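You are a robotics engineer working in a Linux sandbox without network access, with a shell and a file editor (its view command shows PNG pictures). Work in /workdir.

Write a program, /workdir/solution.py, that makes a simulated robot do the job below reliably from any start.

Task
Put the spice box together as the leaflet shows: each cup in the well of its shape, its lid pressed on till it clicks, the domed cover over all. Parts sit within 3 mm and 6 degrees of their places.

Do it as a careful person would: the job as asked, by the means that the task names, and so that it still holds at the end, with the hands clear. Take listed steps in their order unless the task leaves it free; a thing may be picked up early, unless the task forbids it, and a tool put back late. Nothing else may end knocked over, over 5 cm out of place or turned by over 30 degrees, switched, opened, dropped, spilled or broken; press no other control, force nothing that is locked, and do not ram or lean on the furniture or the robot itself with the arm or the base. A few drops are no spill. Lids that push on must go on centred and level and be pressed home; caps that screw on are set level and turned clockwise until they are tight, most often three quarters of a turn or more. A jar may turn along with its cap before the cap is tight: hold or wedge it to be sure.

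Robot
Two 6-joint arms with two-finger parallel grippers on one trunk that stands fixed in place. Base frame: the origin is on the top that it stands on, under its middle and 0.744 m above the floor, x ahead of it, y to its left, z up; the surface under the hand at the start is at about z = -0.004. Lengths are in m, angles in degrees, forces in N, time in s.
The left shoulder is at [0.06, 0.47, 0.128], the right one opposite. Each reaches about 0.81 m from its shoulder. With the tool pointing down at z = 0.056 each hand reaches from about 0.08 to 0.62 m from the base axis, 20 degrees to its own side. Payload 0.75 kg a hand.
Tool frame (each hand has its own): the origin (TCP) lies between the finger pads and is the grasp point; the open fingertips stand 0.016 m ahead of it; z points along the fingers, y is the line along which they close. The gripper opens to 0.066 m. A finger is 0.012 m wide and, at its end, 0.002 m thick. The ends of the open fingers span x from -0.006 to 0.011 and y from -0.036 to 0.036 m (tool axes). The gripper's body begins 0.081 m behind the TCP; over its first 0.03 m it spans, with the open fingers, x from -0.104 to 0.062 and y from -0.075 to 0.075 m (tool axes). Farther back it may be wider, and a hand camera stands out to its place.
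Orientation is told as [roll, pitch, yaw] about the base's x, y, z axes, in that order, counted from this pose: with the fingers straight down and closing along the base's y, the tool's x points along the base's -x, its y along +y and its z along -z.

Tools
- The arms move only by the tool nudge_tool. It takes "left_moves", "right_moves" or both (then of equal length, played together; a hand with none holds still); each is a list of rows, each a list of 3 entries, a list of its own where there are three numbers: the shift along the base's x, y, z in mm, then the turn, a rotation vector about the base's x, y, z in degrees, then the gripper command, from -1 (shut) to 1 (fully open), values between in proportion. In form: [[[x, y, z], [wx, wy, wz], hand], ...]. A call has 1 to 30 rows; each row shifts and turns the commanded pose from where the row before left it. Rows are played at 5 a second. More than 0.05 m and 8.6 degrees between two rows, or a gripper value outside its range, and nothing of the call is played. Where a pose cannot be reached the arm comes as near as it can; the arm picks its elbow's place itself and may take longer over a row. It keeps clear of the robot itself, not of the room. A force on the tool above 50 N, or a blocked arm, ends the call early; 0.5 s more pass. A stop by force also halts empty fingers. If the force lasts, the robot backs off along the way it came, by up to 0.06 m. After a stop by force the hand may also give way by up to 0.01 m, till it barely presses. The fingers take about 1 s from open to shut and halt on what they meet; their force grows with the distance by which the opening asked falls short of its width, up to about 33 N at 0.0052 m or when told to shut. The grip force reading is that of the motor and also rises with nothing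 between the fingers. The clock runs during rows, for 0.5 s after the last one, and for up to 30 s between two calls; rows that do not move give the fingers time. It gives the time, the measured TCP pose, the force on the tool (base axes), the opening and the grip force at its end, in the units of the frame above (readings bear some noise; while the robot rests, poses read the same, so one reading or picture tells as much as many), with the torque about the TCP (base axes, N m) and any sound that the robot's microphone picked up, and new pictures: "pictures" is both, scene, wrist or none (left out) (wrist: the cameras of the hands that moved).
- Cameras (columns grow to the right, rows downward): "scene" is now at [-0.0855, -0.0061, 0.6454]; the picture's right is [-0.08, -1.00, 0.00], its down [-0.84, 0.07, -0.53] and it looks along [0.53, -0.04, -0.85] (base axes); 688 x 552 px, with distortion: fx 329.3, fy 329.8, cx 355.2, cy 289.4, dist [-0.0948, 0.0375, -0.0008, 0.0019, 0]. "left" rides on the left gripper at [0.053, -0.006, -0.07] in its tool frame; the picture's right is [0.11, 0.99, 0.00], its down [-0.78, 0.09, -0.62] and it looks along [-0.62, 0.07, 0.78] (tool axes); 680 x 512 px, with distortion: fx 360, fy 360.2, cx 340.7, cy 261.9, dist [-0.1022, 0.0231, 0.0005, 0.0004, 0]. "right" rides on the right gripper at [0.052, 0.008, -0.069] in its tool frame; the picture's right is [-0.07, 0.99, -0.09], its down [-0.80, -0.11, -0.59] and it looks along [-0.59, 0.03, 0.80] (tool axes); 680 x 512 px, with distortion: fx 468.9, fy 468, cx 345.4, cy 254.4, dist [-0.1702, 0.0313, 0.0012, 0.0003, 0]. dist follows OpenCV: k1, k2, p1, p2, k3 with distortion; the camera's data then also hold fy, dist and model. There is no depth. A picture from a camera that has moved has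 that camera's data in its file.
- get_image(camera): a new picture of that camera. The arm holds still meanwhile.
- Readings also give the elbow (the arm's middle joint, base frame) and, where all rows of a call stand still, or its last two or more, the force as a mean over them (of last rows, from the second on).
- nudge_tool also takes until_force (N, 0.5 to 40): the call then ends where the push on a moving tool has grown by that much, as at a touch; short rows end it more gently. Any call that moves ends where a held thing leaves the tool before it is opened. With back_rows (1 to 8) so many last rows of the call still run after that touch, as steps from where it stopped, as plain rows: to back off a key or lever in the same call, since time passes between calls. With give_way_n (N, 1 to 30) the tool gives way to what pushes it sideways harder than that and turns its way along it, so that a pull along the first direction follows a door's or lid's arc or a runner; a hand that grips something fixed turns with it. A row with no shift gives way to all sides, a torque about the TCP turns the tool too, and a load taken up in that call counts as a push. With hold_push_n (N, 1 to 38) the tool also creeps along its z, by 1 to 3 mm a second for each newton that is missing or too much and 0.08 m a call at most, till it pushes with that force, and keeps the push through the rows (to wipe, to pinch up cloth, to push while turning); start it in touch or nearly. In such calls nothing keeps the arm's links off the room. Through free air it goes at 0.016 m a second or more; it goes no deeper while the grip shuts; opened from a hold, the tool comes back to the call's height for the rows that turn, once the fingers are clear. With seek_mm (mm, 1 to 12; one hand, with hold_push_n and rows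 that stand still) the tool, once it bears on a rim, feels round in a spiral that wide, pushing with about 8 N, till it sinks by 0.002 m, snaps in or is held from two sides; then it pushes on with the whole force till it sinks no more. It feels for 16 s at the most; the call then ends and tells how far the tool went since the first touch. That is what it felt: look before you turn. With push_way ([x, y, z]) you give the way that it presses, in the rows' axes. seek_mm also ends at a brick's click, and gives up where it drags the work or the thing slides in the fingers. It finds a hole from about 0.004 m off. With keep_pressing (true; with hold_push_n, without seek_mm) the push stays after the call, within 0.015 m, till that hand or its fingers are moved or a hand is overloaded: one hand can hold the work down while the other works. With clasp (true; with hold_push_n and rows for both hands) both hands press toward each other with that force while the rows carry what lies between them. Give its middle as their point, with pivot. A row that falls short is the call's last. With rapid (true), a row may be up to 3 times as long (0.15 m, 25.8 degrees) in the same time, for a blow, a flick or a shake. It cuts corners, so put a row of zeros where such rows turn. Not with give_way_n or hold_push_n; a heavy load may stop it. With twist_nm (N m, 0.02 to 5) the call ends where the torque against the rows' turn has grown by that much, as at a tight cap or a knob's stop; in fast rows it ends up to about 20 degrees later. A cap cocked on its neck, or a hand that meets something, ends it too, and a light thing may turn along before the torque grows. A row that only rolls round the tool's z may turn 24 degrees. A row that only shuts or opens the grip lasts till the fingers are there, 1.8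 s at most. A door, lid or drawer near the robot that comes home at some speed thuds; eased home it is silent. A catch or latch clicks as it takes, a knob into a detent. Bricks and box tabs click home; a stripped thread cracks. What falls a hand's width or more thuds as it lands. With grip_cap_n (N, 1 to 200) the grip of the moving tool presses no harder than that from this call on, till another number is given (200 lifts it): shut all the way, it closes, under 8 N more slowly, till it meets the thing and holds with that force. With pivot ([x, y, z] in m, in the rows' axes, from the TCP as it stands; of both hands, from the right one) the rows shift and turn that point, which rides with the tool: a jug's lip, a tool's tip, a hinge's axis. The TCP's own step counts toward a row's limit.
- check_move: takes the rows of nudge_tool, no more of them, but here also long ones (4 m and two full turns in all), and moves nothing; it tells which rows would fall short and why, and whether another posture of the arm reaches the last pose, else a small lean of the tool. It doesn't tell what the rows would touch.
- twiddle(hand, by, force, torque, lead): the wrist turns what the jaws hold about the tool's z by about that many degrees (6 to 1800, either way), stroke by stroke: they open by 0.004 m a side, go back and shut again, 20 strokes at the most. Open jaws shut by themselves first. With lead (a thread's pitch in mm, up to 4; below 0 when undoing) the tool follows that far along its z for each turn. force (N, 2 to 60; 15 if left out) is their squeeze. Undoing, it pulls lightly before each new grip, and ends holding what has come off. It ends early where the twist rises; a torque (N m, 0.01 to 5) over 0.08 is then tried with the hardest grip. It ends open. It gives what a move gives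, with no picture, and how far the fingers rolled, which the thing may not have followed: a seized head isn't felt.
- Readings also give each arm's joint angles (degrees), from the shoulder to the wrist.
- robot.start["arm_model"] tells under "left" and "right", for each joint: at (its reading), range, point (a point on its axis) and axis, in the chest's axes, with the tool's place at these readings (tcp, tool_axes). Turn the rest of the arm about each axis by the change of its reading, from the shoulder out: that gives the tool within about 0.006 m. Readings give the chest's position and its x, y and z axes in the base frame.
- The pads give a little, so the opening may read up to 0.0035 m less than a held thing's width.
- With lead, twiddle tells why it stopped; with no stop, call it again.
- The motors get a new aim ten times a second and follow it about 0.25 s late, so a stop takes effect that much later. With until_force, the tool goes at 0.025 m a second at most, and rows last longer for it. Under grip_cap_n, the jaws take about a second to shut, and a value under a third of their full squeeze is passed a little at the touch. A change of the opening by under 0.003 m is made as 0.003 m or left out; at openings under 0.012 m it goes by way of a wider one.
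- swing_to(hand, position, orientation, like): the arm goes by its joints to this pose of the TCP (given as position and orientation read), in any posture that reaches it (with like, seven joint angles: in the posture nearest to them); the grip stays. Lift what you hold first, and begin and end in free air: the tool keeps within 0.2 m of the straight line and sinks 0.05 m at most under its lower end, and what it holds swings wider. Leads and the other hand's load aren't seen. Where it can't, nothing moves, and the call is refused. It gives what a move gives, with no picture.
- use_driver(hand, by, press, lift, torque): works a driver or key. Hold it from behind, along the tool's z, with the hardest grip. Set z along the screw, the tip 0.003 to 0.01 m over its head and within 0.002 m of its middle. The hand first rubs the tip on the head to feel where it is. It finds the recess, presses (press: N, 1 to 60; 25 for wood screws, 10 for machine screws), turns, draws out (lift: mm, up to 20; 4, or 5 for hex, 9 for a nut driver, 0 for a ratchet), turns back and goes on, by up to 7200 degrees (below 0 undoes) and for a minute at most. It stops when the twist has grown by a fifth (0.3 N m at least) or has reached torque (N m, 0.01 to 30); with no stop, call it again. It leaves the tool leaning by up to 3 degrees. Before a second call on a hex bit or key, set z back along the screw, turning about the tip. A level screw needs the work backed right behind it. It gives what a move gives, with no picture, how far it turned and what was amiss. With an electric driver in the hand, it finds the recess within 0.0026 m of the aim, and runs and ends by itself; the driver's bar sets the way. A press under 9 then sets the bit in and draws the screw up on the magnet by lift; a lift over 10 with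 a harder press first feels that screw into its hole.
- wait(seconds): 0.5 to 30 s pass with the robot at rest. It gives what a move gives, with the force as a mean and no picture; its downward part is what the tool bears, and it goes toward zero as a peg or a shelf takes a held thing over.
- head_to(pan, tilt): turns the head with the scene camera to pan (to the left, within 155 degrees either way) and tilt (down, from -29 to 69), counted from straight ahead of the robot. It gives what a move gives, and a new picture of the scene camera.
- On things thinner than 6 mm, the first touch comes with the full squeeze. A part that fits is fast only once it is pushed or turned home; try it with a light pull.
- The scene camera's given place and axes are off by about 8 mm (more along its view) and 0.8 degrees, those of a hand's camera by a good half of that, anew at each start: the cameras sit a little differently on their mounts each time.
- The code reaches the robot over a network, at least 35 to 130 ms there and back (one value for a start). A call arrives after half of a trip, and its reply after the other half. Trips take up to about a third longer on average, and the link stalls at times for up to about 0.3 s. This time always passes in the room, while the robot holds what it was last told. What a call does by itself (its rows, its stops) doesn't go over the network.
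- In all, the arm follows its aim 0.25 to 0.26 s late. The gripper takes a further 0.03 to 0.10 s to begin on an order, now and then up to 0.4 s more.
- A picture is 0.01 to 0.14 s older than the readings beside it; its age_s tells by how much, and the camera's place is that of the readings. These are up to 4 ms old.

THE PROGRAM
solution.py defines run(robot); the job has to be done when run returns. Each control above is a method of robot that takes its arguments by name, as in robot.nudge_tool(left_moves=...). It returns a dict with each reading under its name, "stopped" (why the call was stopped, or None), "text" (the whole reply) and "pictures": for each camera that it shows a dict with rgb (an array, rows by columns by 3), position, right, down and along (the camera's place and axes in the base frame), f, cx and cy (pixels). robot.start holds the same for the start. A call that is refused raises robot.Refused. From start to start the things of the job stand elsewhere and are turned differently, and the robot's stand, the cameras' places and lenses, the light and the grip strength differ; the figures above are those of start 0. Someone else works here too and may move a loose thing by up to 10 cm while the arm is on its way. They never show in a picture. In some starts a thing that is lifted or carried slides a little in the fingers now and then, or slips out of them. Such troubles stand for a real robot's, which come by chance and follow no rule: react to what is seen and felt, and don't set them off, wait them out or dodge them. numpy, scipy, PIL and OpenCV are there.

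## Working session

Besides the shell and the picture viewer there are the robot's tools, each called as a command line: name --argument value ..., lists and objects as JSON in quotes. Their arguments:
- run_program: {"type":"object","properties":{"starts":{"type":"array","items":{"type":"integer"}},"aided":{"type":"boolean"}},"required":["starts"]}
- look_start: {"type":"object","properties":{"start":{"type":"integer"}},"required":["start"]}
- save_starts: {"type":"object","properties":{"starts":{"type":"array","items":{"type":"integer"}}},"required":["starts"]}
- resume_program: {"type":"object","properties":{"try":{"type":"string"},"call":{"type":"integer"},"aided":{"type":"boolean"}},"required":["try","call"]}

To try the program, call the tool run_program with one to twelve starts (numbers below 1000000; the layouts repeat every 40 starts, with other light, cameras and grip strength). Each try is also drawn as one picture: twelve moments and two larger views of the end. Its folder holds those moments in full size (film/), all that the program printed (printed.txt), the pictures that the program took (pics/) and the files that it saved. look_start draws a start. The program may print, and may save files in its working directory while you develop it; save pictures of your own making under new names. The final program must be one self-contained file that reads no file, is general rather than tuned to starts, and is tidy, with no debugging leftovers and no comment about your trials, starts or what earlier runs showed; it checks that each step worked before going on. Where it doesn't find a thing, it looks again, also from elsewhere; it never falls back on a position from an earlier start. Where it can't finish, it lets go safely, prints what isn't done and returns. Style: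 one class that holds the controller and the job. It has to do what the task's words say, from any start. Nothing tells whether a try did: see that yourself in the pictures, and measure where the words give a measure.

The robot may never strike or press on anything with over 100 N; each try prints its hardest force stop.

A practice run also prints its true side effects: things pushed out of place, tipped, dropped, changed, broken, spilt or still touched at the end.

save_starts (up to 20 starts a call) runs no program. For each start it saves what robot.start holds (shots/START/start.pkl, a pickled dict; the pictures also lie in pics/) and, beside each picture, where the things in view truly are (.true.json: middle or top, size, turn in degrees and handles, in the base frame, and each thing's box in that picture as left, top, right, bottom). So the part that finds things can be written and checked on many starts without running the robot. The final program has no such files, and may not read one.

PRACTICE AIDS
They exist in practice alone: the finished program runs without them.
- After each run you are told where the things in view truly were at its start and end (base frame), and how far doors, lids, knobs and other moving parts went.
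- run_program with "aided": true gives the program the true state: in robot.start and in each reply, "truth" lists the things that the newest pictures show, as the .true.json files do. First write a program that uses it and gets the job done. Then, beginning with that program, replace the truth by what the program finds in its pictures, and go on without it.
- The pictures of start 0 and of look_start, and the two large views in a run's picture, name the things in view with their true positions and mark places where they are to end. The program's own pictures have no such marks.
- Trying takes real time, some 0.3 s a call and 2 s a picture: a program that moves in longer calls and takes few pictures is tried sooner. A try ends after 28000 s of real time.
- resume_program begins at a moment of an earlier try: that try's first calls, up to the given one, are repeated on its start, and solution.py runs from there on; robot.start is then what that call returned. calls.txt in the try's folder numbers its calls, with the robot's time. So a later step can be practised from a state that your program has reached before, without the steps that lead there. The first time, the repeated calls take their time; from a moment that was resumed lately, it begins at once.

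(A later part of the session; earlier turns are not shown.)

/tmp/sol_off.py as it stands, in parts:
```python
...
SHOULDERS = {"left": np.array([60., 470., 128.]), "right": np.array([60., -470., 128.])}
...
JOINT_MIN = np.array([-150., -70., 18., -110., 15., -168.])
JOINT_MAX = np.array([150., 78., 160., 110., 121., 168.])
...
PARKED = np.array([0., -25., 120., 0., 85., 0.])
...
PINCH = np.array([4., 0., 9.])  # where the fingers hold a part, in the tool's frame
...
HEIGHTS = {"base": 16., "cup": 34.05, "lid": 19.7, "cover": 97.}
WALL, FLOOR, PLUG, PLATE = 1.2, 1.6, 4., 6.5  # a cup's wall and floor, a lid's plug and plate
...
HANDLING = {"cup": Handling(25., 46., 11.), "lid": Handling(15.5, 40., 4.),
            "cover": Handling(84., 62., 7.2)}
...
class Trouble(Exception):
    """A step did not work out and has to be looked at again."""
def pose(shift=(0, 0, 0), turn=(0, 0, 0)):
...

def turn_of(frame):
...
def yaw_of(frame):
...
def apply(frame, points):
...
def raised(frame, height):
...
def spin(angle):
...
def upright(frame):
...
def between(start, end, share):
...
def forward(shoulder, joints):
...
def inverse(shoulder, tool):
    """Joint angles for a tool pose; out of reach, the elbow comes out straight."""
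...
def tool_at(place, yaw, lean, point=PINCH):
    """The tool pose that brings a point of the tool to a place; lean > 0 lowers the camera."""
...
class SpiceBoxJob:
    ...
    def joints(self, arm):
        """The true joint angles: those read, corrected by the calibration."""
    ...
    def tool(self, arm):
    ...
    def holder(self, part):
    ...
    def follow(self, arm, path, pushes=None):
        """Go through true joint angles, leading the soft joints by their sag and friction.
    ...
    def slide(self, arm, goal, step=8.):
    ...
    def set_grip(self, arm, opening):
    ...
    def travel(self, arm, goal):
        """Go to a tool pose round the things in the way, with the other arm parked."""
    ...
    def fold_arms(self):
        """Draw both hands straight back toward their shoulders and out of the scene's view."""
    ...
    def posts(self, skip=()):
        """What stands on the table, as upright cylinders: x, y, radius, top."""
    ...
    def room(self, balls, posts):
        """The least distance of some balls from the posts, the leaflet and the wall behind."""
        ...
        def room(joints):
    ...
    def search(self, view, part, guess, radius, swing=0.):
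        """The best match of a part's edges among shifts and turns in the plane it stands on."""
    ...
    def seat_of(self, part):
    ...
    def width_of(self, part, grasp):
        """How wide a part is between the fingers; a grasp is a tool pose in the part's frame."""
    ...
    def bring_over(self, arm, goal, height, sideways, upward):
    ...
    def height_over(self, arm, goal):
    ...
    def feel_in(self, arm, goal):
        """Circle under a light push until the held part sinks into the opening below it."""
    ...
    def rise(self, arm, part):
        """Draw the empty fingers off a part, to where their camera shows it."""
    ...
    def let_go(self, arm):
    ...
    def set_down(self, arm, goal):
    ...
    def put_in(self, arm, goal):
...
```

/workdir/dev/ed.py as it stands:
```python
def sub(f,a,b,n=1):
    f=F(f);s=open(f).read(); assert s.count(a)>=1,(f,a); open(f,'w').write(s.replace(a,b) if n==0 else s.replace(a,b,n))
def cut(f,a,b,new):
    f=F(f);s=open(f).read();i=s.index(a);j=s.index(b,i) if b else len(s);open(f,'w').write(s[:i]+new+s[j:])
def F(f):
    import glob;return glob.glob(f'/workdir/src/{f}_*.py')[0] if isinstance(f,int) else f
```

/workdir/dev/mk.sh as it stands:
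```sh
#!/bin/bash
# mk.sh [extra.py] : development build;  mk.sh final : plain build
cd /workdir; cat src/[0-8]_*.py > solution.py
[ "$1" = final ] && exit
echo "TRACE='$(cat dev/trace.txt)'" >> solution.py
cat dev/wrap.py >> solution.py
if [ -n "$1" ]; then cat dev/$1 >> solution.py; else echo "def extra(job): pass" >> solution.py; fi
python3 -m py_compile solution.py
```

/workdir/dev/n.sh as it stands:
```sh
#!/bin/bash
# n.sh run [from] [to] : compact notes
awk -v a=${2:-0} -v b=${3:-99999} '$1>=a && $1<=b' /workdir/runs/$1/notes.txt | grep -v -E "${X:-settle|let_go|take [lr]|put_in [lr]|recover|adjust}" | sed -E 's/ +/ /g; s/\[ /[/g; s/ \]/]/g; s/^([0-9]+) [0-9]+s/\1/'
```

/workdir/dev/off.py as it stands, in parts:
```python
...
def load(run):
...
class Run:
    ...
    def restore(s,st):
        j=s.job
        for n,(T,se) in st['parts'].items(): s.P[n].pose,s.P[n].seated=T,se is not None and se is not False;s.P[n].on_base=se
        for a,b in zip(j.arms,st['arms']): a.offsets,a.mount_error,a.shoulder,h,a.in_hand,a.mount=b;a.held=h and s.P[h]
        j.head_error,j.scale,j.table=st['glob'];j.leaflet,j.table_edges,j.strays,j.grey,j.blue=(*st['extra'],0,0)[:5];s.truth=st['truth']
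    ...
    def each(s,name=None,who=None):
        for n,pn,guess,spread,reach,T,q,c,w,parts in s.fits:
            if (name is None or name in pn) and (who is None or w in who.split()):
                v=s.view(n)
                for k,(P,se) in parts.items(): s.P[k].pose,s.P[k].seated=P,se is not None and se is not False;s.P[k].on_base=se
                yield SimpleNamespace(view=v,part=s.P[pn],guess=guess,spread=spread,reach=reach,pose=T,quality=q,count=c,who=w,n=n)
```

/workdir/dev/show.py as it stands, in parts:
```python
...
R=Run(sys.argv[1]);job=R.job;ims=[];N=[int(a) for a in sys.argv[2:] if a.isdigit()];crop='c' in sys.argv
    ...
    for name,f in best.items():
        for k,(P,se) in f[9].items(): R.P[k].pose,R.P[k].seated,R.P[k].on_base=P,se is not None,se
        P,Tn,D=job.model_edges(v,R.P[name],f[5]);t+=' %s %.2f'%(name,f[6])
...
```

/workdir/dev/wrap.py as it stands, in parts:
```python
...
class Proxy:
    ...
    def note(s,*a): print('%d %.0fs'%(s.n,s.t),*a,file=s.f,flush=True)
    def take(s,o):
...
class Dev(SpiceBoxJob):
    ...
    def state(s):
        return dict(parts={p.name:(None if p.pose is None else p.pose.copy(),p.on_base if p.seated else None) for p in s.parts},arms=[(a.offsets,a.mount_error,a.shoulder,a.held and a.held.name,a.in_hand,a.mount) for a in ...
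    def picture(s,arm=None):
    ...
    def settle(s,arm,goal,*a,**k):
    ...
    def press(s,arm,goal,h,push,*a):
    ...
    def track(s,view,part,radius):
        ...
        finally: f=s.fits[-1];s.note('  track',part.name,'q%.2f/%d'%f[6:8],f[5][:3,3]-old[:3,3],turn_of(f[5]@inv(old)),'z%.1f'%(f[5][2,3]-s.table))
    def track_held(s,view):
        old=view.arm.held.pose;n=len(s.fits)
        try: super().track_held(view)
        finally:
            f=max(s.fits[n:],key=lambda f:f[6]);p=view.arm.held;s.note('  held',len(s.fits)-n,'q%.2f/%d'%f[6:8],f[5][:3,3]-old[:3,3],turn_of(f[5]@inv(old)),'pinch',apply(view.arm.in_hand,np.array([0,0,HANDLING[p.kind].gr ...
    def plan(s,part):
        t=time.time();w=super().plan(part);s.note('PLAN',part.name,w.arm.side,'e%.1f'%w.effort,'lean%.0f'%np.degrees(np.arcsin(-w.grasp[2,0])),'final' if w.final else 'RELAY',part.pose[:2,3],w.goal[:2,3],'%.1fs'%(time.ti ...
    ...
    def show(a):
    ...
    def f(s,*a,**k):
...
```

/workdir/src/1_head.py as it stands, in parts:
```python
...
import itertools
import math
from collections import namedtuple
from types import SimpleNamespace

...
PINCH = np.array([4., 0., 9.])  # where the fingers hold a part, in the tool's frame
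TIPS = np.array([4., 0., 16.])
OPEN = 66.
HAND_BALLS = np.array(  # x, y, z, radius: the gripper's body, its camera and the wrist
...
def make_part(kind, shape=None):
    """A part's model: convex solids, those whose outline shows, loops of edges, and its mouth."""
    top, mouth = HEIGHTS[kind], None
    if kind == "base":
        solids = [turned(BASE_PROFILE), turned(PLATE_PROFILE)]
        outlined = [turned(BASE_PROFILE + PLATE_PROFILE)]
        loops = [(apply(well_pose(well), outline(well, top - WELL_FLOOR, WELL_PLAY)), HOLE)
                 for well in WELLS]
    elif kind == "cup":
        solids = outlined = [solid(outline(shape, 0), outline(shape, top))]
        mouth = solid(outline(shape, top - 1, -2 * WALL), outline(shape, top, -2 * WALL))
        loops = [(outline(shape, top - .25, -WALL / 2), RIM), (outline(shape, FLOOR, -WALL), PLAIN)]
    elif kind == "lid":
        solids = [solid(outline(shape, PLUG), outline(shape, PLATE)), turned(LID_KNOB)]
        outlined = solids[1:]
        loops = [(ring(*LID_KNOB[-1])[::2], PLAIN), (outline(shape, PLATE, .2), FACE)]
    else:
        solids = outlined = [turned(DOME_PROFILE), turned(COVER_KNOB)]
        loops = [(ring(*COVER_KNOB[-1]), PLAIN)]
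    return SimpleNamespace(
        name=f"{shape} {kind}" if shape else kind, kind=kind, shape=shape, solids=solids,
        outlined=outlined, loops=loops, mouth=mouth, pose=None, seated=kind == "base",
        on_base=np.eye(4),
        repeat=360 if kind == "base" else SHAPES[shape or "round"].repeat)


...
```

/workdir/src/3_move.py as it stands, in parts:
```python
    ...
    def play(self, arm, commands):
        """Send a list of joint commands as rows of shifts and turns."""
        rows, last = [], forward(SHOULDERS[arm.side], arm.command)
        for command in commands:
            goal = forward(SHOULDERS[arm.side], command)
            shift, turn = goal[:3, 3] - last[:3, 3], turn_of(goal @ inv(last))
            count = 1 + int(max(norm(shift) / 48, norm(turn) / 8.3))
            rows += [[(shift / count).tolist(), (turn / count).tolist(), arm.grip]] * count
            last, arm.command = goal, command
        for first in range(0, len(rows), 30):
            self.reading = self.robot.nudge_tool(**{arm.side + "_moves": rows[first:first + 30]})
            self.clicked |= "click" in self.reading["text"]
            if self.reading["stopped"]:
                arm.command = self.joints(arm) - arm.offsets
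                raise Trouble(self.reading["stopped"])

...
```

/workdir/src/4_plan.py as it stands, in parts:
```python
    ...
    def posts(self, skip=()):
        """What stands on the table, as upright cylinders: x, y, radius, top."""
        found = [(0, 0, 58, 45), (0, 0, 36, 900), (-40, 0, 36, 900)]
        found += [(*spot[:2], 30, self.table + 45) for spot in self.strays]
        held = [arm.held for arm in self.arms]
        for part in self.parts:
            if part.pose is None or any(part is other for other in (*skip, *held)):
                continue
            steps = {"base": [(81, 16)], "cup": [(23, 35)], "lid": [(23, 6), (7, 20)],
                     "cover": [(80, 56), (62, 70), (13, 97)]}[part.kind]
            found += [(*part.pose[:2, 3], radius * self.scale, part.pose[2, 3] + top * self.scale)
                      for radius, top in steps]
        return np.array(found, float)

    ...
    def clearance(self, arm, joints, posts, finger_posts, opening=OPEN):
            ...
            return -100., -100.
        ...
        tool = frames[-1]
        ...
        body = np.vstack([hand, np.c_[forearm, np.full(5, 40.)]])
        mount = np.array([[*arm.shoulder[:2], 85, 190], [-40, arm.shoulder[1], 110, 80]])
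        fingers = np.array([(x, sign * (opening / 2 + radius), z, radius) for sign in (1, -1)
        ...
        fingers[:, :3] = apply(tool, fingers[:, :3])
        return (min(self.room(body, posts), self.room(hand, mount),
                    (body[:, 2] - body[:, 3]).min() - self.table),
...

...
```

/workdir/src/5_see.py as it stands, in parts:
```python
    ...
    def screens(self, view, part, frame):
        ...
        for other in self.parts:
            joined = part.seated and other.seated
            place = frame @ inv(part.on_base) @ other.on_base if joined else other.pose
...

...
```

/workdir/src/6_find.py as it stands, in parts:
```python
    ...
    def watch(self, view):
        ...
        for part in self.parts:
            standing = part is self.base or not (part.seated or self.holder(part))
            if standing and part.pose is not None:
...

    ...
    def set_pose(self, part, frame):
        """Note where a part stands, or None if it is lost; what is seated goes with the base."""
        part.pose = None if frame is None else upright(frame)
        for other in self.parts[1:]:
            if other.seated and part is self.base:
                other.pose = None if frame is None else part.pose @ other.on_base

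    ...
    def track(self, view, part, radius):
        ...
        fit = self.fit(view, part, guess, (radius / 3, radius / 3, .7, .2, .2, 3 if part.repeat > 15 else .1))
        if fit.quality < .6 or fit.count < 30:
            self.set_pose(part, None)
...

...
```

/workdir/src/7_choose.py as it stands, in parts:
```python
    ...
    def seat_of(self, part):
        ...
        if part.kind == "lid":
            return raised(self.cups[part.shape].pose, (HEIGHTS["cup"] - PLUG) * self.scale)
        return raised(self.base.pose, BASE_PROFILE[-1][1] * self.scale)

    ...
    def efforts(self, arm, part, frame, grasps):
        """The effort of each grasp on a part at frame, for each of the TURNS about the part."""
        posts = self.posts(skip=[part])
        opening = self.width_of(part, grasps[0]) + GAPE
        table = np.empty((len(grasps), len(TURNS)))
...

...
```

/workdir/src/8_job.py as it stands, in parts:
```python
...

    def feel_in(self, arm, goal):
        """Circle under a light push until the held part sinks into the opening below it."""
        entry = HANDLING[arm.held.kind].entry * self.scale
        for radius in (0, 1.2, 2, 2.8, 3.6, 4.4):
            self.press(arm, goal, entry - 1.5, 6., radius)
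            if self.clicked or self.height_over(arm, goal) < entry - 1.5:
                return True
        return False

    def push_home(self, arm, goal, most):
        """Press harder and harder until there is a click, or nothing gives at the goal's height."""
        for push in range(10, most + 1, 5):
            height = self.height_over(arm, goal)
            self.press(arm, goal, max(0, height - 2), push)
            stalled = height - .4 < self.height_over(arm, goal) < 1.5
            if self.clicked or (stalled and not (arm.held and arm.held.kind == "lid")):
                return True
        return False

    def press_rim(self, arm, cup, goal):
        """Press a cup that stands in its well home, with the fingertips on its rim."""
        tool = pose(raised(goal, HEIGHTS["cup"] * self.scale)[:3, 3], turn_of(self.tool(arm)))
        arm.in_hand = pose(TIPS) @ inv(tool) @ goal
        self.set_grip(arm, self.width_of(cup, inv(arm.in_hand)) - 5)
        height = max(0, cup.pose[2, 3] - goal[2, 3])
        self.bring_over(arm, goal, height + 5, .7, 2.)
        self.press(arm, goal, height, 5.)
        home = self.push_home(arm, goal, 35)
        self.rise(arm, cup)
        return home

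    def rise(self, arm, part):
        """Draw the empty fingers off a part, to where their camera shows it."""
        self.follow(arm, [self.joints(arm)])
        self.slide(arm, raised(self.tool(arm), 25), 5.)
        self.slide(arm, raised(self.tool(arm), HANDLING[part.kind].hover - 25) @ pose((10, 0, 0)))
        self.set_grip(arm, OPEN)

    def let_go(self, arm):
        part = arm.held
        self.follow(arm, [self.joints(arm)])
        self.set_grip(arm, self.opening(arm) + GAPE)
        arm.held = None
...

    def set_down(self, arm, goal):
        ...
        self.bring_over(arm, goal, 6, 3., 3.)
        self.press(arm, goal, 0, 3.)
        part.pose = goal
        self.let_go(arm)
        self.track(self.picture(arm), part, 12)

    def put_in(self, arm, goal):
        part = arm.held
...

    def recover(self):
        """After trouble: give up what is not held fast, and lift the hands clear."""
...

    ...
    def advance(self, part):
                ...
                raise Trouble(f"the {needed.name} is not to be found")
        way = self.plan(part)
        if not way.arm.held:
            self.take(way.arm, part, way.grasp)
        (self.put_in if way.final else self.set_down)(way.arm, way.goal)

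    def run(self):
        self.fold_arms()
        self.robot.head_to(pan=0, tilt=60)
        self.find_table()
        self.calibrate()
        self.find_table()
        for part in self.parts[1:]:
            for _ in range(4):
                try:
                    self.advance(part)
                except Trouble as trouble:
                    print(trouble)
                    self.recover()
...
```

View /tmp/m.png

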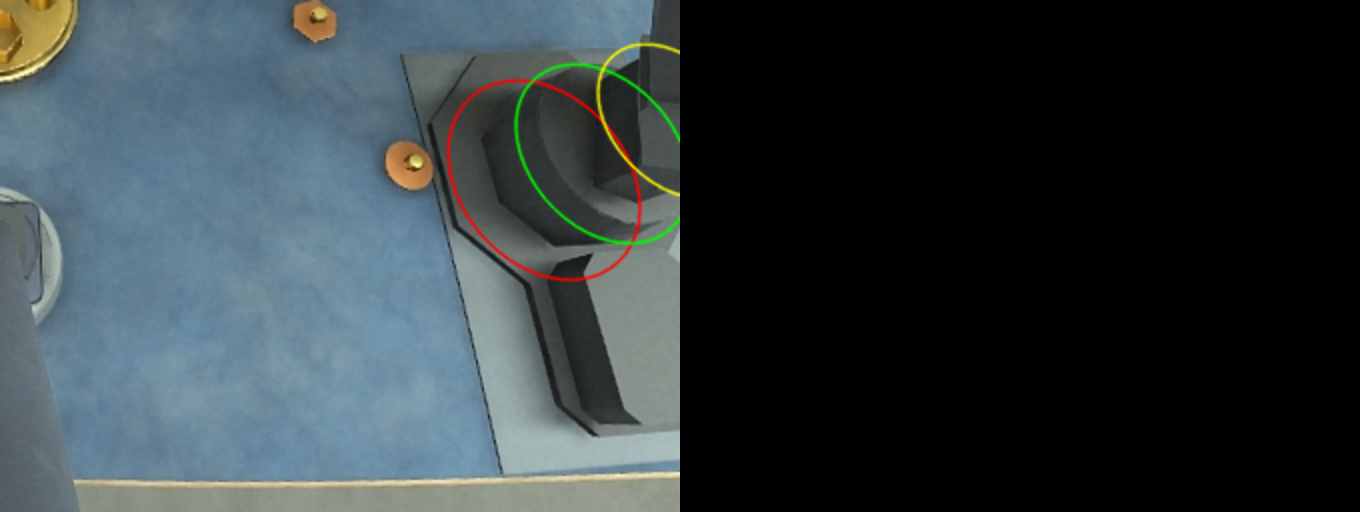

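```bash
cd /workdir/dev && python3 - <<'EOF'
from ed import *
sub(1,"TIPS = np.array([4., 0., 16.])\n","")
sub(1,"on_base=np.eye(4),\n",'on_base=np.eye(4) if kind == "base" else None,\n')
sub(3,'self.clicked |= "click" in self.reading["text"]','self.clicked |= bool(re.search("heard:.*(snap|click)", self.reading["text"]))')
sub(1,"import math\n","import math\nimport re\n")
sub(4,"        found += [(*spot[:2], 30,","        found += [(x, y, 70, top) for x, top in ((60, 80), (-60, 62)) for y in (470, -470)]\n        found += [(*spot[:2], 30,")
sub(4,"mount = np.array([[*arm.shoulder[:2], 85, 190], [-40, arm.shoulder[1], 110, 80]])","motors = np.array([[*(arm.shoulder + y * frames[0][:3, 1])[:2], 32, 200] for y in (-28, 0, 28)])")
sub(4,"self.room(hand, mount)","self.room(hand, motors)")
sub(5,"joined = part.seated and other.seated","joined = part.on_base is not None and other.on_base is not None")
sub(6,"not (part.seated or self.holder(part))","(part.on_base is None and not self.holder(part))")
sub(6,"if other.seated and part is self.base:","if other.on_base is not None and part is self.base:")
sub(6,"what is seated goes with the base","what is on the base goes along")
sub(6,"if fit.quality < .6 or fit.count < 30:","if fit.quality < .55 or fit.count < 30:")
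sub(7,"posts = self.posts(skip=[part])\n        spots","feet = [(*arm.shoulder[:2], 155, 10) for arm in self.arms]\n        posts = np.vstack([self.posts(skip=[part]), feet])\n        spots")
sub(7,"""            return raised(self.cups[part.shape].pose, (HEIGHTS["cup"] - PLUG) * self.scale)""",
"""            rim = self.cups[part.shape].pose @ pose((0, 0, HEIGHTS["cup"] * self.scale))
            return raised(upright(rim), -PLUG * self.scale)""")
cut(8,"    def feel_in","    def rise",'''    def feel_in(self, arm, goal):
        """Circle under a light push until the held part sinks into the opening below it."""
        inside = level = HANDLING[arm.held.kind].entry * self.scale - 1.5
        for radius in (0, 1.4, 2.4, 3.4):
            self.press(arm, goal, level, 6., radius)
            if self.clicked or self.height_over(arm, goal) < inside:
                return
            inside = max(inside, self.height_over(arm, goal) - 1)

    def push_home(self, arm, goal):
        """Press harder and harder: a lid till it clicks, another part till it sinks no more."""
        for push in range(10, 40, 5):
            before = self.height_over(arm, goal)
            self.press(arm, goal, max(0, before - 2), push)
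            after = self.height_over(arm, goal)
            stalled, sliding = before - .4 < after < 1.5, after < -2.5
            blocked = push > 15 and after > HANDLING[arm.held.kind].entry * self.scale - 1.5
            if self.clicked if arm.held.kind == "lid" else stalled or sliding or blocked:
                break
        self.ease_off(arm)
        return stalled and not sliding

    def ease_off(self, arm):
        self.follow(arm, [self.joints(arm)] * 2, [arm.push / 2, 0.])

    def press_mouth(self, arm, cup, goal):
        """Press a cup that stands in its well home, with the fingertips wedged in its mouth."""
        def tool_in(frame):
            mouth = (frame @ pose((0, 0, HEIGHTS["cup"] * self.scale)))[:3, 3]
            return pose(mouth, turn_of(self.tool(arm))) @ pose(-PINCH)

        arm.in_hand = inv(tool_in(goal)) @ goal
        self.set_grip(arm, self.width_of(cup, inv(arm.in_hand)) - 14)
        self.settle(arm, raised(tool_in(cup.pose), 11), 1., 2.)
        self.slide(arm, raised(tool_in(cup.pose), 3), 3.)
        for push in (10, 22, 36):
            self.press(arm, goal, self.height_over(arm, goal) - 2, push)
        self.ease_off(arm)
        self.rise(arm, cup)

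''')
sub(8,'''shows it."""
        self.follow(arm, [self.joints(arm)])
''','''shows it."""
''')
sub(8,'''        part = arm.held
        self.follow(arm, [self.joints(arm)])
''','''        part = arm.held
''')
sub(8,"        self.press(arm, goal, 0, 3.)\n","        self.press(arm, goal, 0, 3.)\n        self.ease_off(arm)\n")
cut(8,"    def put_in","    def recover",'''    def put_in(self, arm, turn):
        """Bring the held part over its seat, work it in and let go if it has gone in."""
        part = arm.held
        _, hover, entry = HANDLING[part.kind]
        entry *= self.scale
        self.travel(arm, raised(self.seat_of(part) @ turn, hover) @ inv(arm.in_hand))
        for height in (hover - 5 if part is self.cover else 21, entry + 4):
            view = self.picture(arm)
            self.track_held(view)
            if part is not self.cover:
                self.track(view, self.base, 3)
            if part.kind == "lid":
                self.track_seated(view, self.cups[part.shape])
            goal = self.seat_of(part) @ turn
            self.bring_over(arm, goal, height, 1.2, 3.)
        self.bring_over(arm, goal, entry + 4, .8, 2.)
        self.clicked = False
        self.feel_in(arm, goal)
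        home = self.push_home(arm, goal)
        if part.kind == "lid":
            part.pose, part.seated = goal, self.clicked
            if not self.clicked:
                raise Trouble(f"the {part.name} does not click")
        else:
            self.track_held(self.picture(arm))
            aside, height, turned_by = self.seat_error(part)
            if aside > 6 or height > entry - 2.5 or turned_by > 9:
                raise Trouble(f"the {part.name} does not go in")
        part.on_base = inv(self.base.pose) @ part.pose
        self.let_go(arm)
        self.finish(arm, part, home)

    def seat_error(self, part):
        """How far a part is beside and above its seat, and by how much it is turned or tilted."""
        off = inv(self.seat_of(part)) @ part.pose
        yaw = yaw_of(off)
        fitting = yaw if part.repeat == 15 else round(yaw / part.repeat) * part.repeat
        return norm(off[:2, 3]), off[2, 3], norm(turn_of(off @ spin(-fitting)))

    def finish(self, arm, part, home):
        """Check a part that was put in, and press a cup once more unless it is surely home."""
        for _ in range(3):
            view = self.picture(arm)
            if part is not self.cover:
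                self.track(view, self.base, 8)
            fit = self.fit(view, part, part.pose, (2, 2, 2, 3, 3, 4 if part.repeat > 15 else .1), 8.)
            part.pose = fit.pose
            aside, height, turned_by = self.seat_error(part)
            part.seated |= fit.quality > .6 and aside < 3 and turned_by < 4 and height < (
                2.5 if home else 1.5 if part is self.cover else -math.inf)
            if part.seated:
                self.track_seated(view, part)
                return
            if part.kind != "cup" or fit.quality < .6 or aside > 3.5 or turned_by > 8:
                break
            self.press_mouth(arm, part, self.seat_of(part) @ spin(yaw_of(inv(self.seat_of(part)) @ part.pose)))
            part.on_base, home = inv(self.base.pose) @ raised(part.pose, -max(height, 0)), True
        part.on_base, part.pose = None, part.pose if fit.quality > .6 else None
        raise Trouble(f"the {part.name} does not sit in its place")

''')
cut(8,"        way = self.plan(part)\n","    def run",'''        way = self.plan(part)
        arm, turn = way.arm, inv(self.seat_of(part)) @ way.goal
        if part.on_base is not None:
            self.travel(arm, raised(part.pose @ way.grasp, HANDLING[part.kind].hover))
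            self.finish(arm, part, False)
            return
        if not arm.held:
            if part is self.cover and way.final and self.seat_error(part)[0] > 150:
                self.travel(arm, raised(way.goal @ way.grasp, 25))
                self.track(self.picture(arm), self.base, 8)
            self.take(arm, part, way.grasp)
        if way.final:
            self.put_in(arm, turn)
        else:
            self.set_down(arm, way.goal)

''')
sub(6,"    def track_held",'''    def track_seated(self, view, part):
        """Measure where a part sits within the play of its seat."""
        guess = raised(part.pose, (self.seat_of(part) - part.pose)[2, 3])
        fit = self.fit(view, part, guess, (.5, .5, .15, .3, .3, 1. if part.repeat > 15 else .1), 3.)
        part.pose = fit.pose if fit.quality > .6 and fit.count > 40 else guess
        part.on_base = inv(self.base.pose) @ part.pose

    def track_held''')
sub('/workdir/dev/wrap.py',"    def plan(s,part):",'''    def seat_error(s,part):
        r=super().seat_error(part);s.note('  seat',sys._getframe(1).f_code.co_name,'q%.2f'%s.fits[-1][6],np.array(r));return r
    def track_seated(s,view,part):
        super().track_seated(view,part);f=s.fits[-1];s.note('  sits',part.name,'q%.2f/%d'%f[6:8],apply(f[5],np.array([0,0,30]))-apply(f[2],np.array([0,0,30])),turn_of(f[5]@inv(f[2])))
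    def plan(s,part):''')
sub('/workdir/dev/wrap.py',"p.on_base if p.seated else None)","(p.on_base,p.seated))")
sub('/workdir/dev/wrap.py',"f=max(s.fits[n:],key=lambda f:f[6]);p=view.arm.held","p=view.arm.held;f=([f for f in s.fits[n:] if f[5] is p.pose]+[s.fits[n]])[0]")
sub('/workdir/dev/off.py',"s.P[n].pose,s.P[n].seated=T,se is not None and se is not False;s.P[n].on_base=se","s.P[n].pose=T;s.P[n].on_base,s.P[n].seated=se")
sub('/workdir/dev/off.py',"s.P[k].pose,s.P[k].seated=P,se is not None and se is not False;s.P[k].on_base=se","s.P[k].pose=P;s.P[k].on_base,s.P[k].seated=se")
sub('/workdir/dev/show.py',"R.P[k].pose,R.P[k].seated,R.P[k].on_base=P,se is not None,se","R.P[k].pose=P;R.P[k].on_base,R.P[k].seated=se")
EOF
cd ..; echo "recover press_mouth set_down advance" > dev/trace.txt; sed -i 's/settle|let_go|take \[lr\]|put_in \[lr\]|recover|adjust/settle|s advance|recover|adjust/' dev/n.sh; dev/mk.sh
```

```text
(no output)
```

run_program --starts '[6,1,2,3]' --aided true

```text
start 6: the program ran to its end; ended at 674 s after 414 calls; force stops 0; side effects: none; picture: runs/014_start6/film.png
truly, at the start (base frame, m): spice box base middle [0.232, 0.006, 0.006], turned -35.0 degrees; round spice cup middle [0.239, 0.284, 0.015], turned -23.0 degrees; square spice cup middle [0.312, 0.231, 0.015], turned 158.0 degrees; hexagonal spice cup middle [0.058, 0.147, 0.015], turned 103.0 degrees; oval spice cup middle [0.415, -0.025, 0.015], turned 26.0 degrees; domed cover middle [0.35, -0.286, 0.046], turned 85.0 degrees; round copper lid middle [0.069, -0.342, 0.008], turned -85.0 degrees; square copper lid middle [0.343, -0.144, 0.008], turned -118.0 degrees; hexagonal copper lid middle [0.2, -0.289, 0.008], turned -74.0 degrees; oval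 copper lid middle [0.118, 0.326, 0.008], turned -95.0 degrees; leaflet middle [0.559, -0.049, 0.132], turned -96.0 degrees
truly, at the end (base frame, m): spice box base middle [0.23, 0.001, 0.006], turned -35.0 degrees; round spice cup middle [0.222, 0.045, 0.021], turned 19.0 degrees; square spice cup middle [0.275, 0.009, 0.02], turned 145.0 degrees; hexagonal spice cup middle [0.186, -0.007, 0.02], turned 25.0 degrees; oval spice cup middle [0.239, -0.044, 0.02], turned -170.0 degrees; domed cover middle [0.35, -0.286, 0.046], turned 85.0 degrees; round copper lid middle [0.069, -0.342, 0.008], turned -85.0 degrees; square copper lid middle [0.275, 0.009, 0.043], turned -35.0 degrees; hexagonal copper lid middle [0.2, -0.289, 0.008], turned -74.0 degrees; oval copper lid middle [0.118, 0.326, 0.008], turned -95.0 degrees
the round cup does not go in
the oval cup does not sit in its place
the fingers missed the round lid
stopped in row 5 (right hand): the arm was blocked (arm near the robot's body); the commanded pose is now the measured one
the fingers missed the round lid
stopped in row 5 (right hand): the arm was blocked (arm near the robot's body); the commanded pose is now the measured one
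not done: ['round lid', 'oval lid', 'hexagonal lid', 'cover']

start 1: the program ran to its end; ended at 686 s after 455 calls; force stops 0; side effects: none; picture: runs/014_start1/film.png
truly, at the start (base frame, m): spice box base middle [0.331, -0.061, 0.002], turned -82.0 degrees; round spice cup middle [0.442, -0.034, 0.011], turned 119.0 degrees; square spice cup middle [0.195, 0.066, 0.011], turned -110.0 degrees; hexagonal spice cup middle [0.474, 0.017, 0.011], turned 148.0 degrees; oval spice cup middle [0.385, 0.142, 0.011], turned 175.0 degrees; domed cover middle [0.334, -0.351, 0.042], turned 45.0 degrees; round copper lid middle [0.134, -0.328, 0.004], turned 97.0 degrees; square copper lid middle [0.357, 0.293, 0.004], turned -139.0 degrees; hexagonal copper lid middle [0.282, -0.193, 0.004], turned 69.0 degrees; oval copper lid middle [0.161, -0.228, 0.004], turned -7.0 degrees; leaflet middle [0.603, -0.193, 0.127], turned -103.0 degrees
truly, at the end (base frame, m): spice box base middle [0.331, -0.06, 0.002], turned -82.0 degrees; round spice cup middle [0.358, -0.024, 0.016], turned 130.0 degrees; square spice cup middle [0.368, -0.088, 0.016], turned -172.0 degrees; hexagonal spice cup middle [0.294, -0.033, 0.016], turned 98.0 degrees; oval spice cup middle [0.303, -0.097, 0.016], turned -36.0 degrees; domed cover middle [0.332, -0.06, 0.051], turned 68.0 degrees; square copper lid middle [0.368, -0.088, 0.039], turned -172.0 degrees; hexagonal copper lid middle [0.294, -0.033, 0.039], turned 97.0 degrees
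stopped in row 5 (left hand): the held thing left the tool; the commanded pose is now the measured one
not done: []

start 2: the program ran to its end; ended at 693 s after 441 calls; force stops 0; side effects: none; picture: runs/014_start2/film.png
truly, at the start (base frame, m): spice box base middle [0.408, -0.074, 0.0], turned -162.0 degrees; round spice cup middle [0.176, 0.33, 0.009], turned 37.0 degrees; square spice cup middle [0.364, 0.27, 0.009], turned -93.0 degrees; hexagonal spice cup middle [0.399, 0.124, 0.009], turned -48.0 degrees; oval spice cup middle [0.206, 0.071, 0.009], turned 11.0 degrees; domed cover middle [0.403, -0.314, 0.04], turned -176.0 degrees; round copper lid middle [0.223, -0.403, 0.002], turned 37.0 degrees; square copper lid middle [0.241, -0.126, 0.002], turned -48.0 degrees; hexagonal copper lid middle [0.423, 0.376, 0.002], turned 60.0 degrees; oval copper lid middle [0.219, -0.002, 0.002], turned 57.0 degrees; leaflet middle [0.632, -0.061, 0.127], turned -80.0 degrees
truly, at the end (base frame, m): spice box base middle [0.408, -0.074, 0.0], turned -162.0 degrees; round spice cup middle [0.448, -0.094, 0.014], turned 88.0 degrees; square spice cup middle [0.388, -0.114, 0.014], turned 108.0 degrees; hexagonal spice cup middle [0.428, -0.034, 0.014], turned -102.0 degrees; oval spice cup middle [0.368, -0.053, 0.015], turned 63.0 degrees; domed cover middle [0.408, -0.075, 0.048], turned -130.0 degrees; round copper lid middle [0.448, -0.094, 0.037], turned 27.0 degrees; square copper lid middle [0.388, -0.114, 0.037], turned -72.0 degrees; hexagonal copper lid middle [0.428, -0.034, 0.037], turned 78.0 degrees; oval copper lid middle [0.369, -0.052, 0.038], turned 64.0 degrees
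not done: []

start 3: the program ran to its end; ended at 402 s after 254 calls; force stops 0; side effects: none; picture: runs/014_start3/film.png
truly, at the start (base frame, m): spice box base middle [0.094, 0.153, 0.003], turned -170.0 degrees; round spice cup middle [0.408, 0.281, 0.012], turned -170.0 degrees; square spice cup middle [0.277, 0.164, 0.012], turned -15.0 degrees; hexagonal spice cup middle [0.353, 0.341, 0.012], turned 170.0 degrees; oval spice cup middle [0.409, 0.084, 0.012], turned 163.0 degrees; domed cover middle [0.317, -0.162, 0.043], turned -171.0 degrees; round copper lid middle [0.244, 0.368, 0.005], turned 6.0 degrees; square copper lid middle [0.051, -0.143, 0.005], turned -24.0 degrees; hexagonal copper lid middle [0.21, 0.014, 0.005], turned -45.0 degrees; oval copper lid middle [-0.014, -0.171, 0.005], turned -16.0 degrees; leaflet middle [0.62, -0.04, 0.124], turned -101.0 degrees
truly, at the end (base frame, m): spice box base middle [0.094, 0.154, 0.003], turned -170.0 degrees; round spice cup middle [0.131, 0.128, 0.017], turned 168.0 degrees; square spice cup middle [0.069, 0.117, 0.017], turned 10.0 degrees; hexagonal spice cup middle [0.12, 0.191, 0.017], turned 129.0 degrees; oval spice cup middle [0.057, 0.18, 0.017], turned -125.0 degrees; domed cover middle [0.317, -0.162, 0.043], turned -171.0 degrees; round copper lid middle [0.244, 0.368, 0.005], turned 6.0 degrees; square copper lid middle [-0.015, -0.08, 0.005], turned -25.0 degrees; hexagonal copper lid middle [0.21, 0.014, 0.005], turned -45.0 degrees; oval copper lid middle [-0.014, -0.171, 0.005], turned -16.0 degrees
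no free way for the right arm
the square lid is not where it was
the square lid cannot be brought to its place
the square lid cannot be brought to its place
the square lid cannot be brought to its place
not done: ['square lid', 'round lid', 'oval lid', 'hexagonal lid', 'cover']
```

```bash
cd /workdir && X="settle|s advance|recover|adjust|track .* cup|press 6" dev/n.sh 014_start6 120 290 | grep -B9 -A3 '!!' | cut -c1-110; echo; X="s advance|adjust|press" dev/n.sh 014_start6 325 385 | cut -c1-260
```

```text
121 press 10 [-0.3 1.1 8.6] [0. -0.1 -0.1] F [-0.3 2.3 15.2]
122 press 15 [-1.2 2.4 5.7] [0.6 0.3 -0.] F [-3. 9.6 16.]
123 press 20 [-1.5 3. 3.] [0.7 0.2 -0.] F [-1. 2.1 21.6]
124 press 25 [-1.2 2.5 -2.4] [0.5 0.3 -0.2] F [-3.5 6.9 19.6]
125 press 30 [-1.1 2.5 -2.5] [0.5 0.3 -0.1] F [-2.3 3. 15.8]
127 held 28 q0.94/120 [2.6 -4.8 10.9] [-19.3 -9.9 0.1] pinch [7.2 -0. -2.1] w38.4
127 seat put_in q0.39 [2.7 8.4 21.3]
127 !! advance the round cup does not go in
131 PLAN round cup left e4.1 lean-22 RELAY [227.5 49.1] [290. 125.] 1.7s
131 set_down left [290. 125. -3.3][0. 0. 45.]
133 held 1 q0.94/120 [0.1 0.2 0.1] [-0.1 -0.2 0.] pinch [7.1 0.2 -2.2] w38.4
--
215 held 1 q0.91/136 [0.2 0.3 -0.3] [0. 0.1 0.6] pinch [3.6 0.1 9.9] w30.1
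215 track base q0.72/102 [0. 0.2 -0.2] [0.1 0.2 -0.2] z2.4
219 press 10 [-3.3 -1.9 3.2] [-0.6 0.6 0.2] F [1.8 2.3 7.6]
220 press 15 [-3.2 -1.2 0.6] [-0.5 0.6 -0.1] F [-3.5 -3.5 17.6]
221 press 20 [-3. -1.1 0.5] [-0.2 0.4 0.] F [1.9 4.4 14.6]
223 held 1 q0.97/118 [3.1 0.4 1.4] [1.4 -8.6 0.9] pinch [4.5 -0.1 8.9] w29.8
223 seat put_in q0.97 [0.8 2. 8.3]
228 track base q0.80/199 [-0.1 -0.6 -1.6] [-0.1 0.4 -0.5] z0.8
228 seat finish q0.89 [1.2 1.9 9.5]
228 !! advance the oval cup does not sit in its place
232 PLAN oval cup right e0.2 lean-0 final [244. -38.8] [242.9 -38.6] 0.3s
240 held 1 q0.85/111 [3. 0.4 0.6] [1.2 -7.3 -1.] pinch [4.9 -0. 7.1] w30.1
243 held 1 q0.89/135 [0.8 0.3 -0.7] [0.1 -0.8 0.5] pinch [4.3 0.2 7.8] w30.1

325 held 1 q0.94/77 [0.2 -0.2 0.1] [0. 0. -0.1] pinch [3.9 -0.3 7.] w11.8
325 track base q0.76/197 [0.1 -0.6 0.2] [0.1 0.1 0.1] z1.3
325 sits square cup q0.90/56 [-0. -0.2 -0.] [0.1 -0.1 -0.4]
326 settle 1 [-0.2 0.2 -1.1] [0.1 0.1 0.3]
327 held 1 q0.81/68 [-0.8 -0.6 1.2] [-0.1 1. -0.1] pinch [4.5 0.2 5.8] w11.8
327 track base q0.82/173 [0. 0.2 -0.5] [-0.1 0.2 0.1] z0.8
327 sits square cup q0.92/44 [0. 0.1 0.] [0.1 -0. 0.2]
328 settle 1 [0.2 -0.9 -1.4] [-0.2 0.1 -0.2]
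332 settle 4 [0.8 -0.7 -1.5] [-0.3 0.2 -0.3]
341 TEXT ['heard: snap']
347 track base q0.83/378 [-0.2 -0.2 0.4] [-0.1 0.1 -0.] z1.2
347 seat finish q0.92 [0.2 -0. 1.]
347 sits square lid q0.92/149 [-0. -0. -0.] [0. 0. -0.]
348 PLAN round lid right e4.2 lean-0 final [74.3 -343.7] [224.8 44.] 3.2s
349 TEXT ["right hand out of reach, approached as far as the arm can: row 15 (row 15: the arm would meet the robot's body; short by 0.009 m and 2.0 degrees)"]
351 track round lid q0.99/108 [0.4 -0.1 1.8] [0. -0. 0.] z0.5
355 settle 4 [5.1 29.9 19.9] [1.3 -0. -5.5]
356 track round lid q0.97/137 [-0. 0.3 0.5] [0. -0. -0.] z1.1
360 settle 4 [4.6 27.7 17.2] [1.9 -0. -3.9]
361 !! advance the fingers missed the round lid
361 recover
371 PLAN round lid right e4.1 lean-0 final [74.5 -343.8] [224.8 44.] 3.2s
372 TEXT ["right hand out of reach, approached as far as the arm can: row 6 (row 6: the arm would meet the robot's body; short by 0.013 m and 3.0 degrees)"]
374 track round lid q0.92/141 [0.1 0.1 1.8] [-0. -0. -0.] z0.6
375 TEXT ["stopped in row 5 (right hand): the arm was blocked (arm near the robot's body); the commanded pose is now the measured one"]
375 !! advance stopped in row 5 (right hand): the arm was blocked (arm near the robot's body); the commanded pose is now the measured one
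375 recover
380 PLAN round lid right e4.0 lean-0 final [74.6 -343.7] [224.8 44.] 3.5s
381 TEXT ["right hand out of reach, approached as far as the arm can: row 3 (row 3: the arm would meet the robot's body; short by 0.021 m and 2.0 degrees)"]
383 track round lid q0.94/147 [-0.1 0.2 -0.5] [-0. -0. -0.] z0.0
384 TEXT ["right hand out of reach, approached as far as the arm can: row 12 (row 12: the arm would meet the robot's body; short by 0.004 m and 0.0 degrees)"]
```

```bash
cd /workdir && X="s advance|adjust|press" dev/n.sh 014_start3 205 385 | cut -c1-200; for s in 6 1 2 3; do echo $s $(grep -E "seat finish|press_mouth" runs/014_start$s/notes.txt | sed -E 's/.*press_mouth.*/PM/; s/.*finish//'); done
```

```text
207 held 1 q0.93/140 [-0.4 0.1 -0.2] [-0.1 -0. 0.2] pinch [4.4 0.4 8.2] w35.3
207 track base q0.89/238 [1. -0.1 0.2] [-0.2 0.1 -0.3] z0.4
208 settle 1 [-0.3 0.8 -0.5] [0.3 0.3 0.1]
209 held 1 q0.85/129 [0.3 -0. 0.2] [-0. -0.2 -0.2] pinch [4.2 0.6 8.] w35.3
209 track base q0.78/163 [0.3 0.1 -0.1] [0.1 -0. -0.1] z0.4
212 settle 3 [0.1 1.2 -1.4] [0.3 0.1 -0.2]
213 settle 1 [-0.5 0.2 1.1] [-0.1 -0.2 -0.2]
220 held 1 q0.82/98 [0.1 -0.1 0.2] [-0.5 -0. -0.] pinch [4.3 0.7 7.8] w35.3
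220 seat put_in q0.82 [0.6 0.1 0.3]
225 track base q0.92/357 [-0.2 0.1 0.] [-0.1 0. 0.1] z0.4
225 seat finish q0.91 [0.8 -0.1 0.3]
225 sits hexagonal cup q0.91/125 [-0. 0. -0.] [0. 0. 0.]
226 PLAN square lid right e3.2 lean12 final [54.4 -143.5] [73.5 117.3] 0.2s
231 track square lid q0.00/0 [7.8 7.4 0.] [0. 0. 0.] z0.0
231 !! advance the square lid is not where it was
231 recover
241 !! advance the square lid cannot be brought to its place
241 recover
245 !! advance the square lid cannot be brought to its place
245 recover
249 !! advance the square lid cannot be brought to its place
249 recover
254 real 310
6 q0.92 [0.6 0.3 0.4] q0.98 [0.1 5. 0.9] PM q0.97 [0.7 3. 1.2] PM q0.97 [0.2 1.7 1.3] q0.89 [1.2 1.9 9.5] q0.94 [0.3 2.6 1.1] PM q0.93 [0.3 1.6 2.8] q0.92 [0.6 0.6 0.4] q0.92 [ 0.2 -0. 1. ]
1 q0.88 [1.9 0.2 2.4] q0.90 [0.3 0.7 0.5] q0.96 [0.4 1.2 0.4] PM q0.99 [0.4 1.3 0.5] q0.91 [0.7 2.7 0.3] PM q0.95 [0.7 1. 3.3] q0.91 [0.3 0.1 0.3] q0.94 [0.3 0.7 0.3] q0.91 [0.5 0.7 1. ] q0.93 [0.9 0. 0.9] q0.85 [ 2.6 -1.1 0.8]
2 q0.86 [1. 2.7 0.2] PM q0.92 [0.9 1.4 2. ] q0.91 [0.1 6.1 0.7] PM q0.91 [0.3 0.6 2. ] q0.90 [1. 6.2 0.5] PM q0.95 [0.6 1.6 2.7] q0.93 [1.2 0. 0.3] q0.93 [ 0.6 -0.7 0.2] q0.90 [ 0.8 -0.3 0.2] q0.89 [0.4 0.8 3.6] q0.83 [ 0.1 -0.8 0.7] q0.90 [ 0.5 -0.4 0.4]
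3 q0.95 [ 0.5 -0.5 1.1] PM q0.96 [ 0.6 -0.6 1.3] q0.92 [0.2 3.4 4.1] PM q0.89 [0.2 0.3 1. ] q0.91 [ 0.6 -0.6 0.6] q0.91 [ 0.8 -0.1 0.3]
```

```bash
cd /workdir && for s in 6 2; do X="settle|s advance|recover|adjust|track" dev/n.sh 014_start$s | grep -B1 -A4 press_mouth | grep -v -E "press_mouth|--" | cut -c1-80; done; cd dev; cat > q.py <<'EOF'
from off import *
for r in ('014_start6','014_start2'):
  R=Run(r)
  for l in open(R.dir+'/notes.txt'):
    if 'press_mouth' in l:
        n=int(l.split()[0]);side=l.split()[3];print(l.split()[3:5],[round(c[3][side+'_grip_width']*1000,1) for c in R.calls if n<c[0]<n+11 and side+'_grip_width' in c[3]])
EOF
python3 q.py
```

```text
171 seat finish q0.98 [0.1 5. 0.9]
176 press 10 [-0.3 -1.1 6.] [-0.6 -0.2 -0.2] F [0.1 -0.9 2.8]
177 press 22 [0.1 -1.2 5.1] [0.1 -0. -0.1] F [-4. 8. 20.7]
178 press 36 [0.5 -1.5 4.2] [-0.8 -0.3 -0.1] F [3.3 -11.5 27.2]
183 seat finish q0.97 [0.7 3. 1.2]
187 press 10 [0.4 -1.2 5.4] [-0.1 -0. 0.1] F [-0.4 -1. 11.6]
188 press 22 [0.3 -1.4 5.] [-0.2 -0. 0.2] F [1.6 -4.1 24.3]
189 press 36 [0.5 -1. 2.8] [-0.2 -0.1 0.2] F [1.3 -3.3 30.5]
194 seat finish q0.97 [0.2 1.7 1.3]
262 seat finish q0.94 [0.3 2.6 1.1]
268 press 10 [0.2 -0.9 2.9] [-0.1 -0. 0.1] F [-0.8 -2.3 10.5]
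269 press 22 [0.9 0. 0.6] [0. -0.2 0.1] F [-0.1 0.1 21.9]
270 press 36 [0.6 0.5 0.1] [0.1 -0.3 0.1] F [3.5 6.2 38.9]
275 seat finish q0.93 [0.3 1.6 2.8]
126 seat finish q0.86 [1. 2.7 0.2]
130 press 10 [0.2 -0.7 1.] [-0. -0. -0.] F [1.5 0.1 12.7]
131 press 22 [0.7 -0.6 -0.3] [0. -0.3 -0.] F [3.4 3. 24.5]
132 press 36 [0.2 0.4 -2.1] [0.1 -0.2 0.5] F [-1.5 -2.5 30.9]
137 seat finish q0.92 [0.9 1.4 2.]
195 seat finish q0.91 [0.1 6.1 0.7]
199 press 10 [0. -0.9 8.] [-0.2 -0. -0.] F [-6.5 -5.8 8.7]
200 press 22 [0. 0.6 4.7] [0.2 -0.1 0.2] F [7.6 8. 20.8]
201 press 36 [-0.4 0.5 1.3] [0.2 -0.2 0.1] F [4.3 5. 30.7]
206 seat finish q0.91 [0.3 0.6 2.]
236 seat finish q0.90 [1. 6.2 0.5]
240 press 10 [0.3 0.9 6.5] [-0.1 0. 0.2] F [-6. -7.4 8.]
241 press 22 [-0.4 -0. 4.6] [0.1 0. 0.1] F [-0.8 -1.2 11.4]
242 press 36 [-0.2 1.1 0.2] [0.1 -0. 0.2] F [-1.8 -3.7 27.4]
247 seat finish q0.95 [0.6 1.6 2.7]
['left', 'round'] [26.0, 26.0, 26.0, 26.0, 25.7, 25.1, 24.8, 24.8, 26.0, 26.0]
['left', 'round'] [26.0, 26.0, 26.0, 25.4, 25.1, 24.8, 24.8, 26.0, 26.0, 66.0]
['right', 'oval'] [17.4, 17.4, 17.4, 17.4, 17.4, 17.0, 16.1, 15.5, 15.5, 17.4]
['right', 'square'] [20.2, 20.2, 20.2, 19.4, 18.5, 18.1, 18.1, 20.2, 20.2, 66.0]
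['right', 'round'] [25.4, 25.4, 25.4, 25.2, 24.4, 23.9, 23.9, 25.4, 25.4, 65.5]
['right', 'oval'] [16.4, 16.4, 16.4, 16.0, 15.5, 14.6, 14.6, 16.4, 16.4, 66.0]
```

```bash
cd /workdir && cat > dev/p1.py <<'EOF'
def extra(job): pass
def probe(s):
    s.fold_arms();out=[]
    arm=s.arms[1];start=forward(SHOULDERS['right'],arm.command)
    def check(tools):
        rows=[];last=start
        for T in tools: rows.append([(T[:3,3]-last[:3,3]).tolist(),turn_of(T@inv(last)).tolist(),1]);last=T
        try: return s.robot.r.check_move(right_moves=rows)['text']
        except s.robot.Refused as e: return 'REFUSED '+str(e)
    rng=np.random.default_rng(0)
    for k in range(420):
        what='mount' if k%2 else 'mast'
        az=rng.uniform(0,120) if k%2 else rng.uniform(-130,30);d=np.array([np.cos(np.radians(az)),np.sin(np.radians(az)),0])
        c=np.array([60,-470,0.]) if k%2 else np.zeros(3)
        z=rng.choice([12,25,50,100,160]);yaw=rng.uniform(0,360);lean=rng.choice([0,0,-12,12,-24,24,-36,36])
        tools=[tool_at(c+d*r+(0,0,z),yaw,lean) for r in (np.linspace(260,90,27) if k%2 else np.linspace(230,40,27))]
        J=inverse(arm.shoulder,tools[0])
        if (J<JOINT_MIN+5).any() or (J>JOINT_MAX-5).any(): continue
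        tools=[forward(arm.shoulder,PARKED+(J-PARKED)*f) for f in (.25,.5,.75)]+tools
        out.append((what,tools,check(tools)))
    pickle.dump(out,open('probe.pkl','wb'));print(len(out));print(out[0][2][:900])
Dev.run=probe
EOF
dev/mk.sh p1.py
```

```text
(no output)
```

run_program --starts '[3]' --aided true

```text
start 3: the program ran to its end; ended at 37 s after 355 calls; force stops 0; side effects: none; picture: runs/015_start3/film.png
truly, at the start (base frame, m): spice box base middle [0.094, 0.153, 0.003], turned -170.0 degrees; round spice cup middle [0.408, 0.281, 0.012], turned -170.0 degrees; square spice cup middle [0.277, 0.164, 0.012], turned -15.0 degrees; hexagonal spice cup middle [0.353, 0.341, 0.012], turned 170.0 degrees; oval spice cup middle [0.409, 0.084, 0.012], turned 163.0 degrees; domed cover middle [0.317, -0.162, 0.043], turned -171.0 degrees; round copper lid middle [0.244, 0.368, 0.005], turned 6.0 degrees; square copper lid middle [0.051, -0.143, 0.005], turned -24.0 degrees; hexagonal copper lid middle [0.21, 0.014, 0.005], turned -45.0 degrees; oval copper lid middle [-0.014, -0.171, 0.005], turned -16.0 degrees; leaflet middle [0.62, -0.04, 0.124], turned -101.0 degrees
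truly, at the end (base frame, m): spice box base middle [0.094, 0.153, 0.003], turned -170.0 degrees; round spice cup middle [0.408, 0.281, 0.012], turned -170.0 degrees; square spice cup middle [0.277, 0.164, 0.012], turned -15.0 degrees; hexagonal spice cup middle [0.353, 0.341, 0.012], turned 170.0 degrees; oval spice cup middle [0.409, 0.084, 0.012], turned 163.0 degrees; domed cover middle [0.317, -0.162, 0.043], turned -171.0 degrees; round copper lid middle [0.244, 0.368, 0.005], turned 6.0 degrees; square copper lid middle [0.051, -0.143, 0.005], turned -24.0 degrees; hexagonal copper lid middle [0.21, 0.014, 0.005], turned -45.0 degrees; oval copper lid middle [-0.014, -0.171, 0.005], turned -16.0 degrees
351
right hand would fall short: row 26, 27, 28, 29, 30 (row 26: the arm would meet the robot's body; short by 0.008 m and 0.0 degrees; no clear posture reaches the last pose from here)
```

```bash
cd /workdir/dev; cat > p2.py <<'EOF'
from off import *
import matplotlib;matplotlib.use('Agg');import matplotlib.pyplot as plt
O=pickle.load(open('/workdir/runs/015_start3/probe.pkl','rb'))
from collections import Counter
C=Counter();D={'mast':[],'mount':[]}
for what,T,t in O:
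    m=re.search(r"\(row (\d+): ([^;]*); short by ([\d.]+) m and ([\d.]+)",t)
    C[(what,m[2] if m else t[:40])]+=1
    if m and 'body' in m[2] and int(m[1])>4:
        k=int(m[1])-1;c=np.array([60,-470,0.]) if what=='mount' else np.zeros(3)
        X=between(T[k-1],T[k],.5);p=apply(X,PINCH)-c;az=np.degrees(np.arctan2(p[1],p[0]))
        D[what].append((X,norm(p[:2]),(yaw_of(X)-az)%360,np.degrees(np.arcsin(-X[2,0])),p[2],az))
print(C);pickle.dump(D,open('/tmp/D.pkl','wb'))
fig,ax=plt.subplots(2,2,figsize=(14,8))
for i,w in enumerate(D):
    A=np.array([d[1:] for d in D[w]])
    for j in range(2): plt.colorbar(ax[i,j].scatter(A[:,1],A[:,0],c=A[:,2+j],cmap='jet'));ax[i,j].set_title(w+[' lean',' z'][j]);ax[i,j].grid()
plt.tight_layout();plt.savefig('/tmp/m.png',dpi=80)
EOF
python3 p2.py
```

```text
Traceback (most recent call last):
  File "/workdir/dev/p2.py", line 2, in <module>
    import matplotlib;matplotlib.use('Agg');import matplotlib.pyplot as plt
    ^^^^^^^^^^^^^^^^^
ModuleNotFoundError: No module named 'matplotlib'
```

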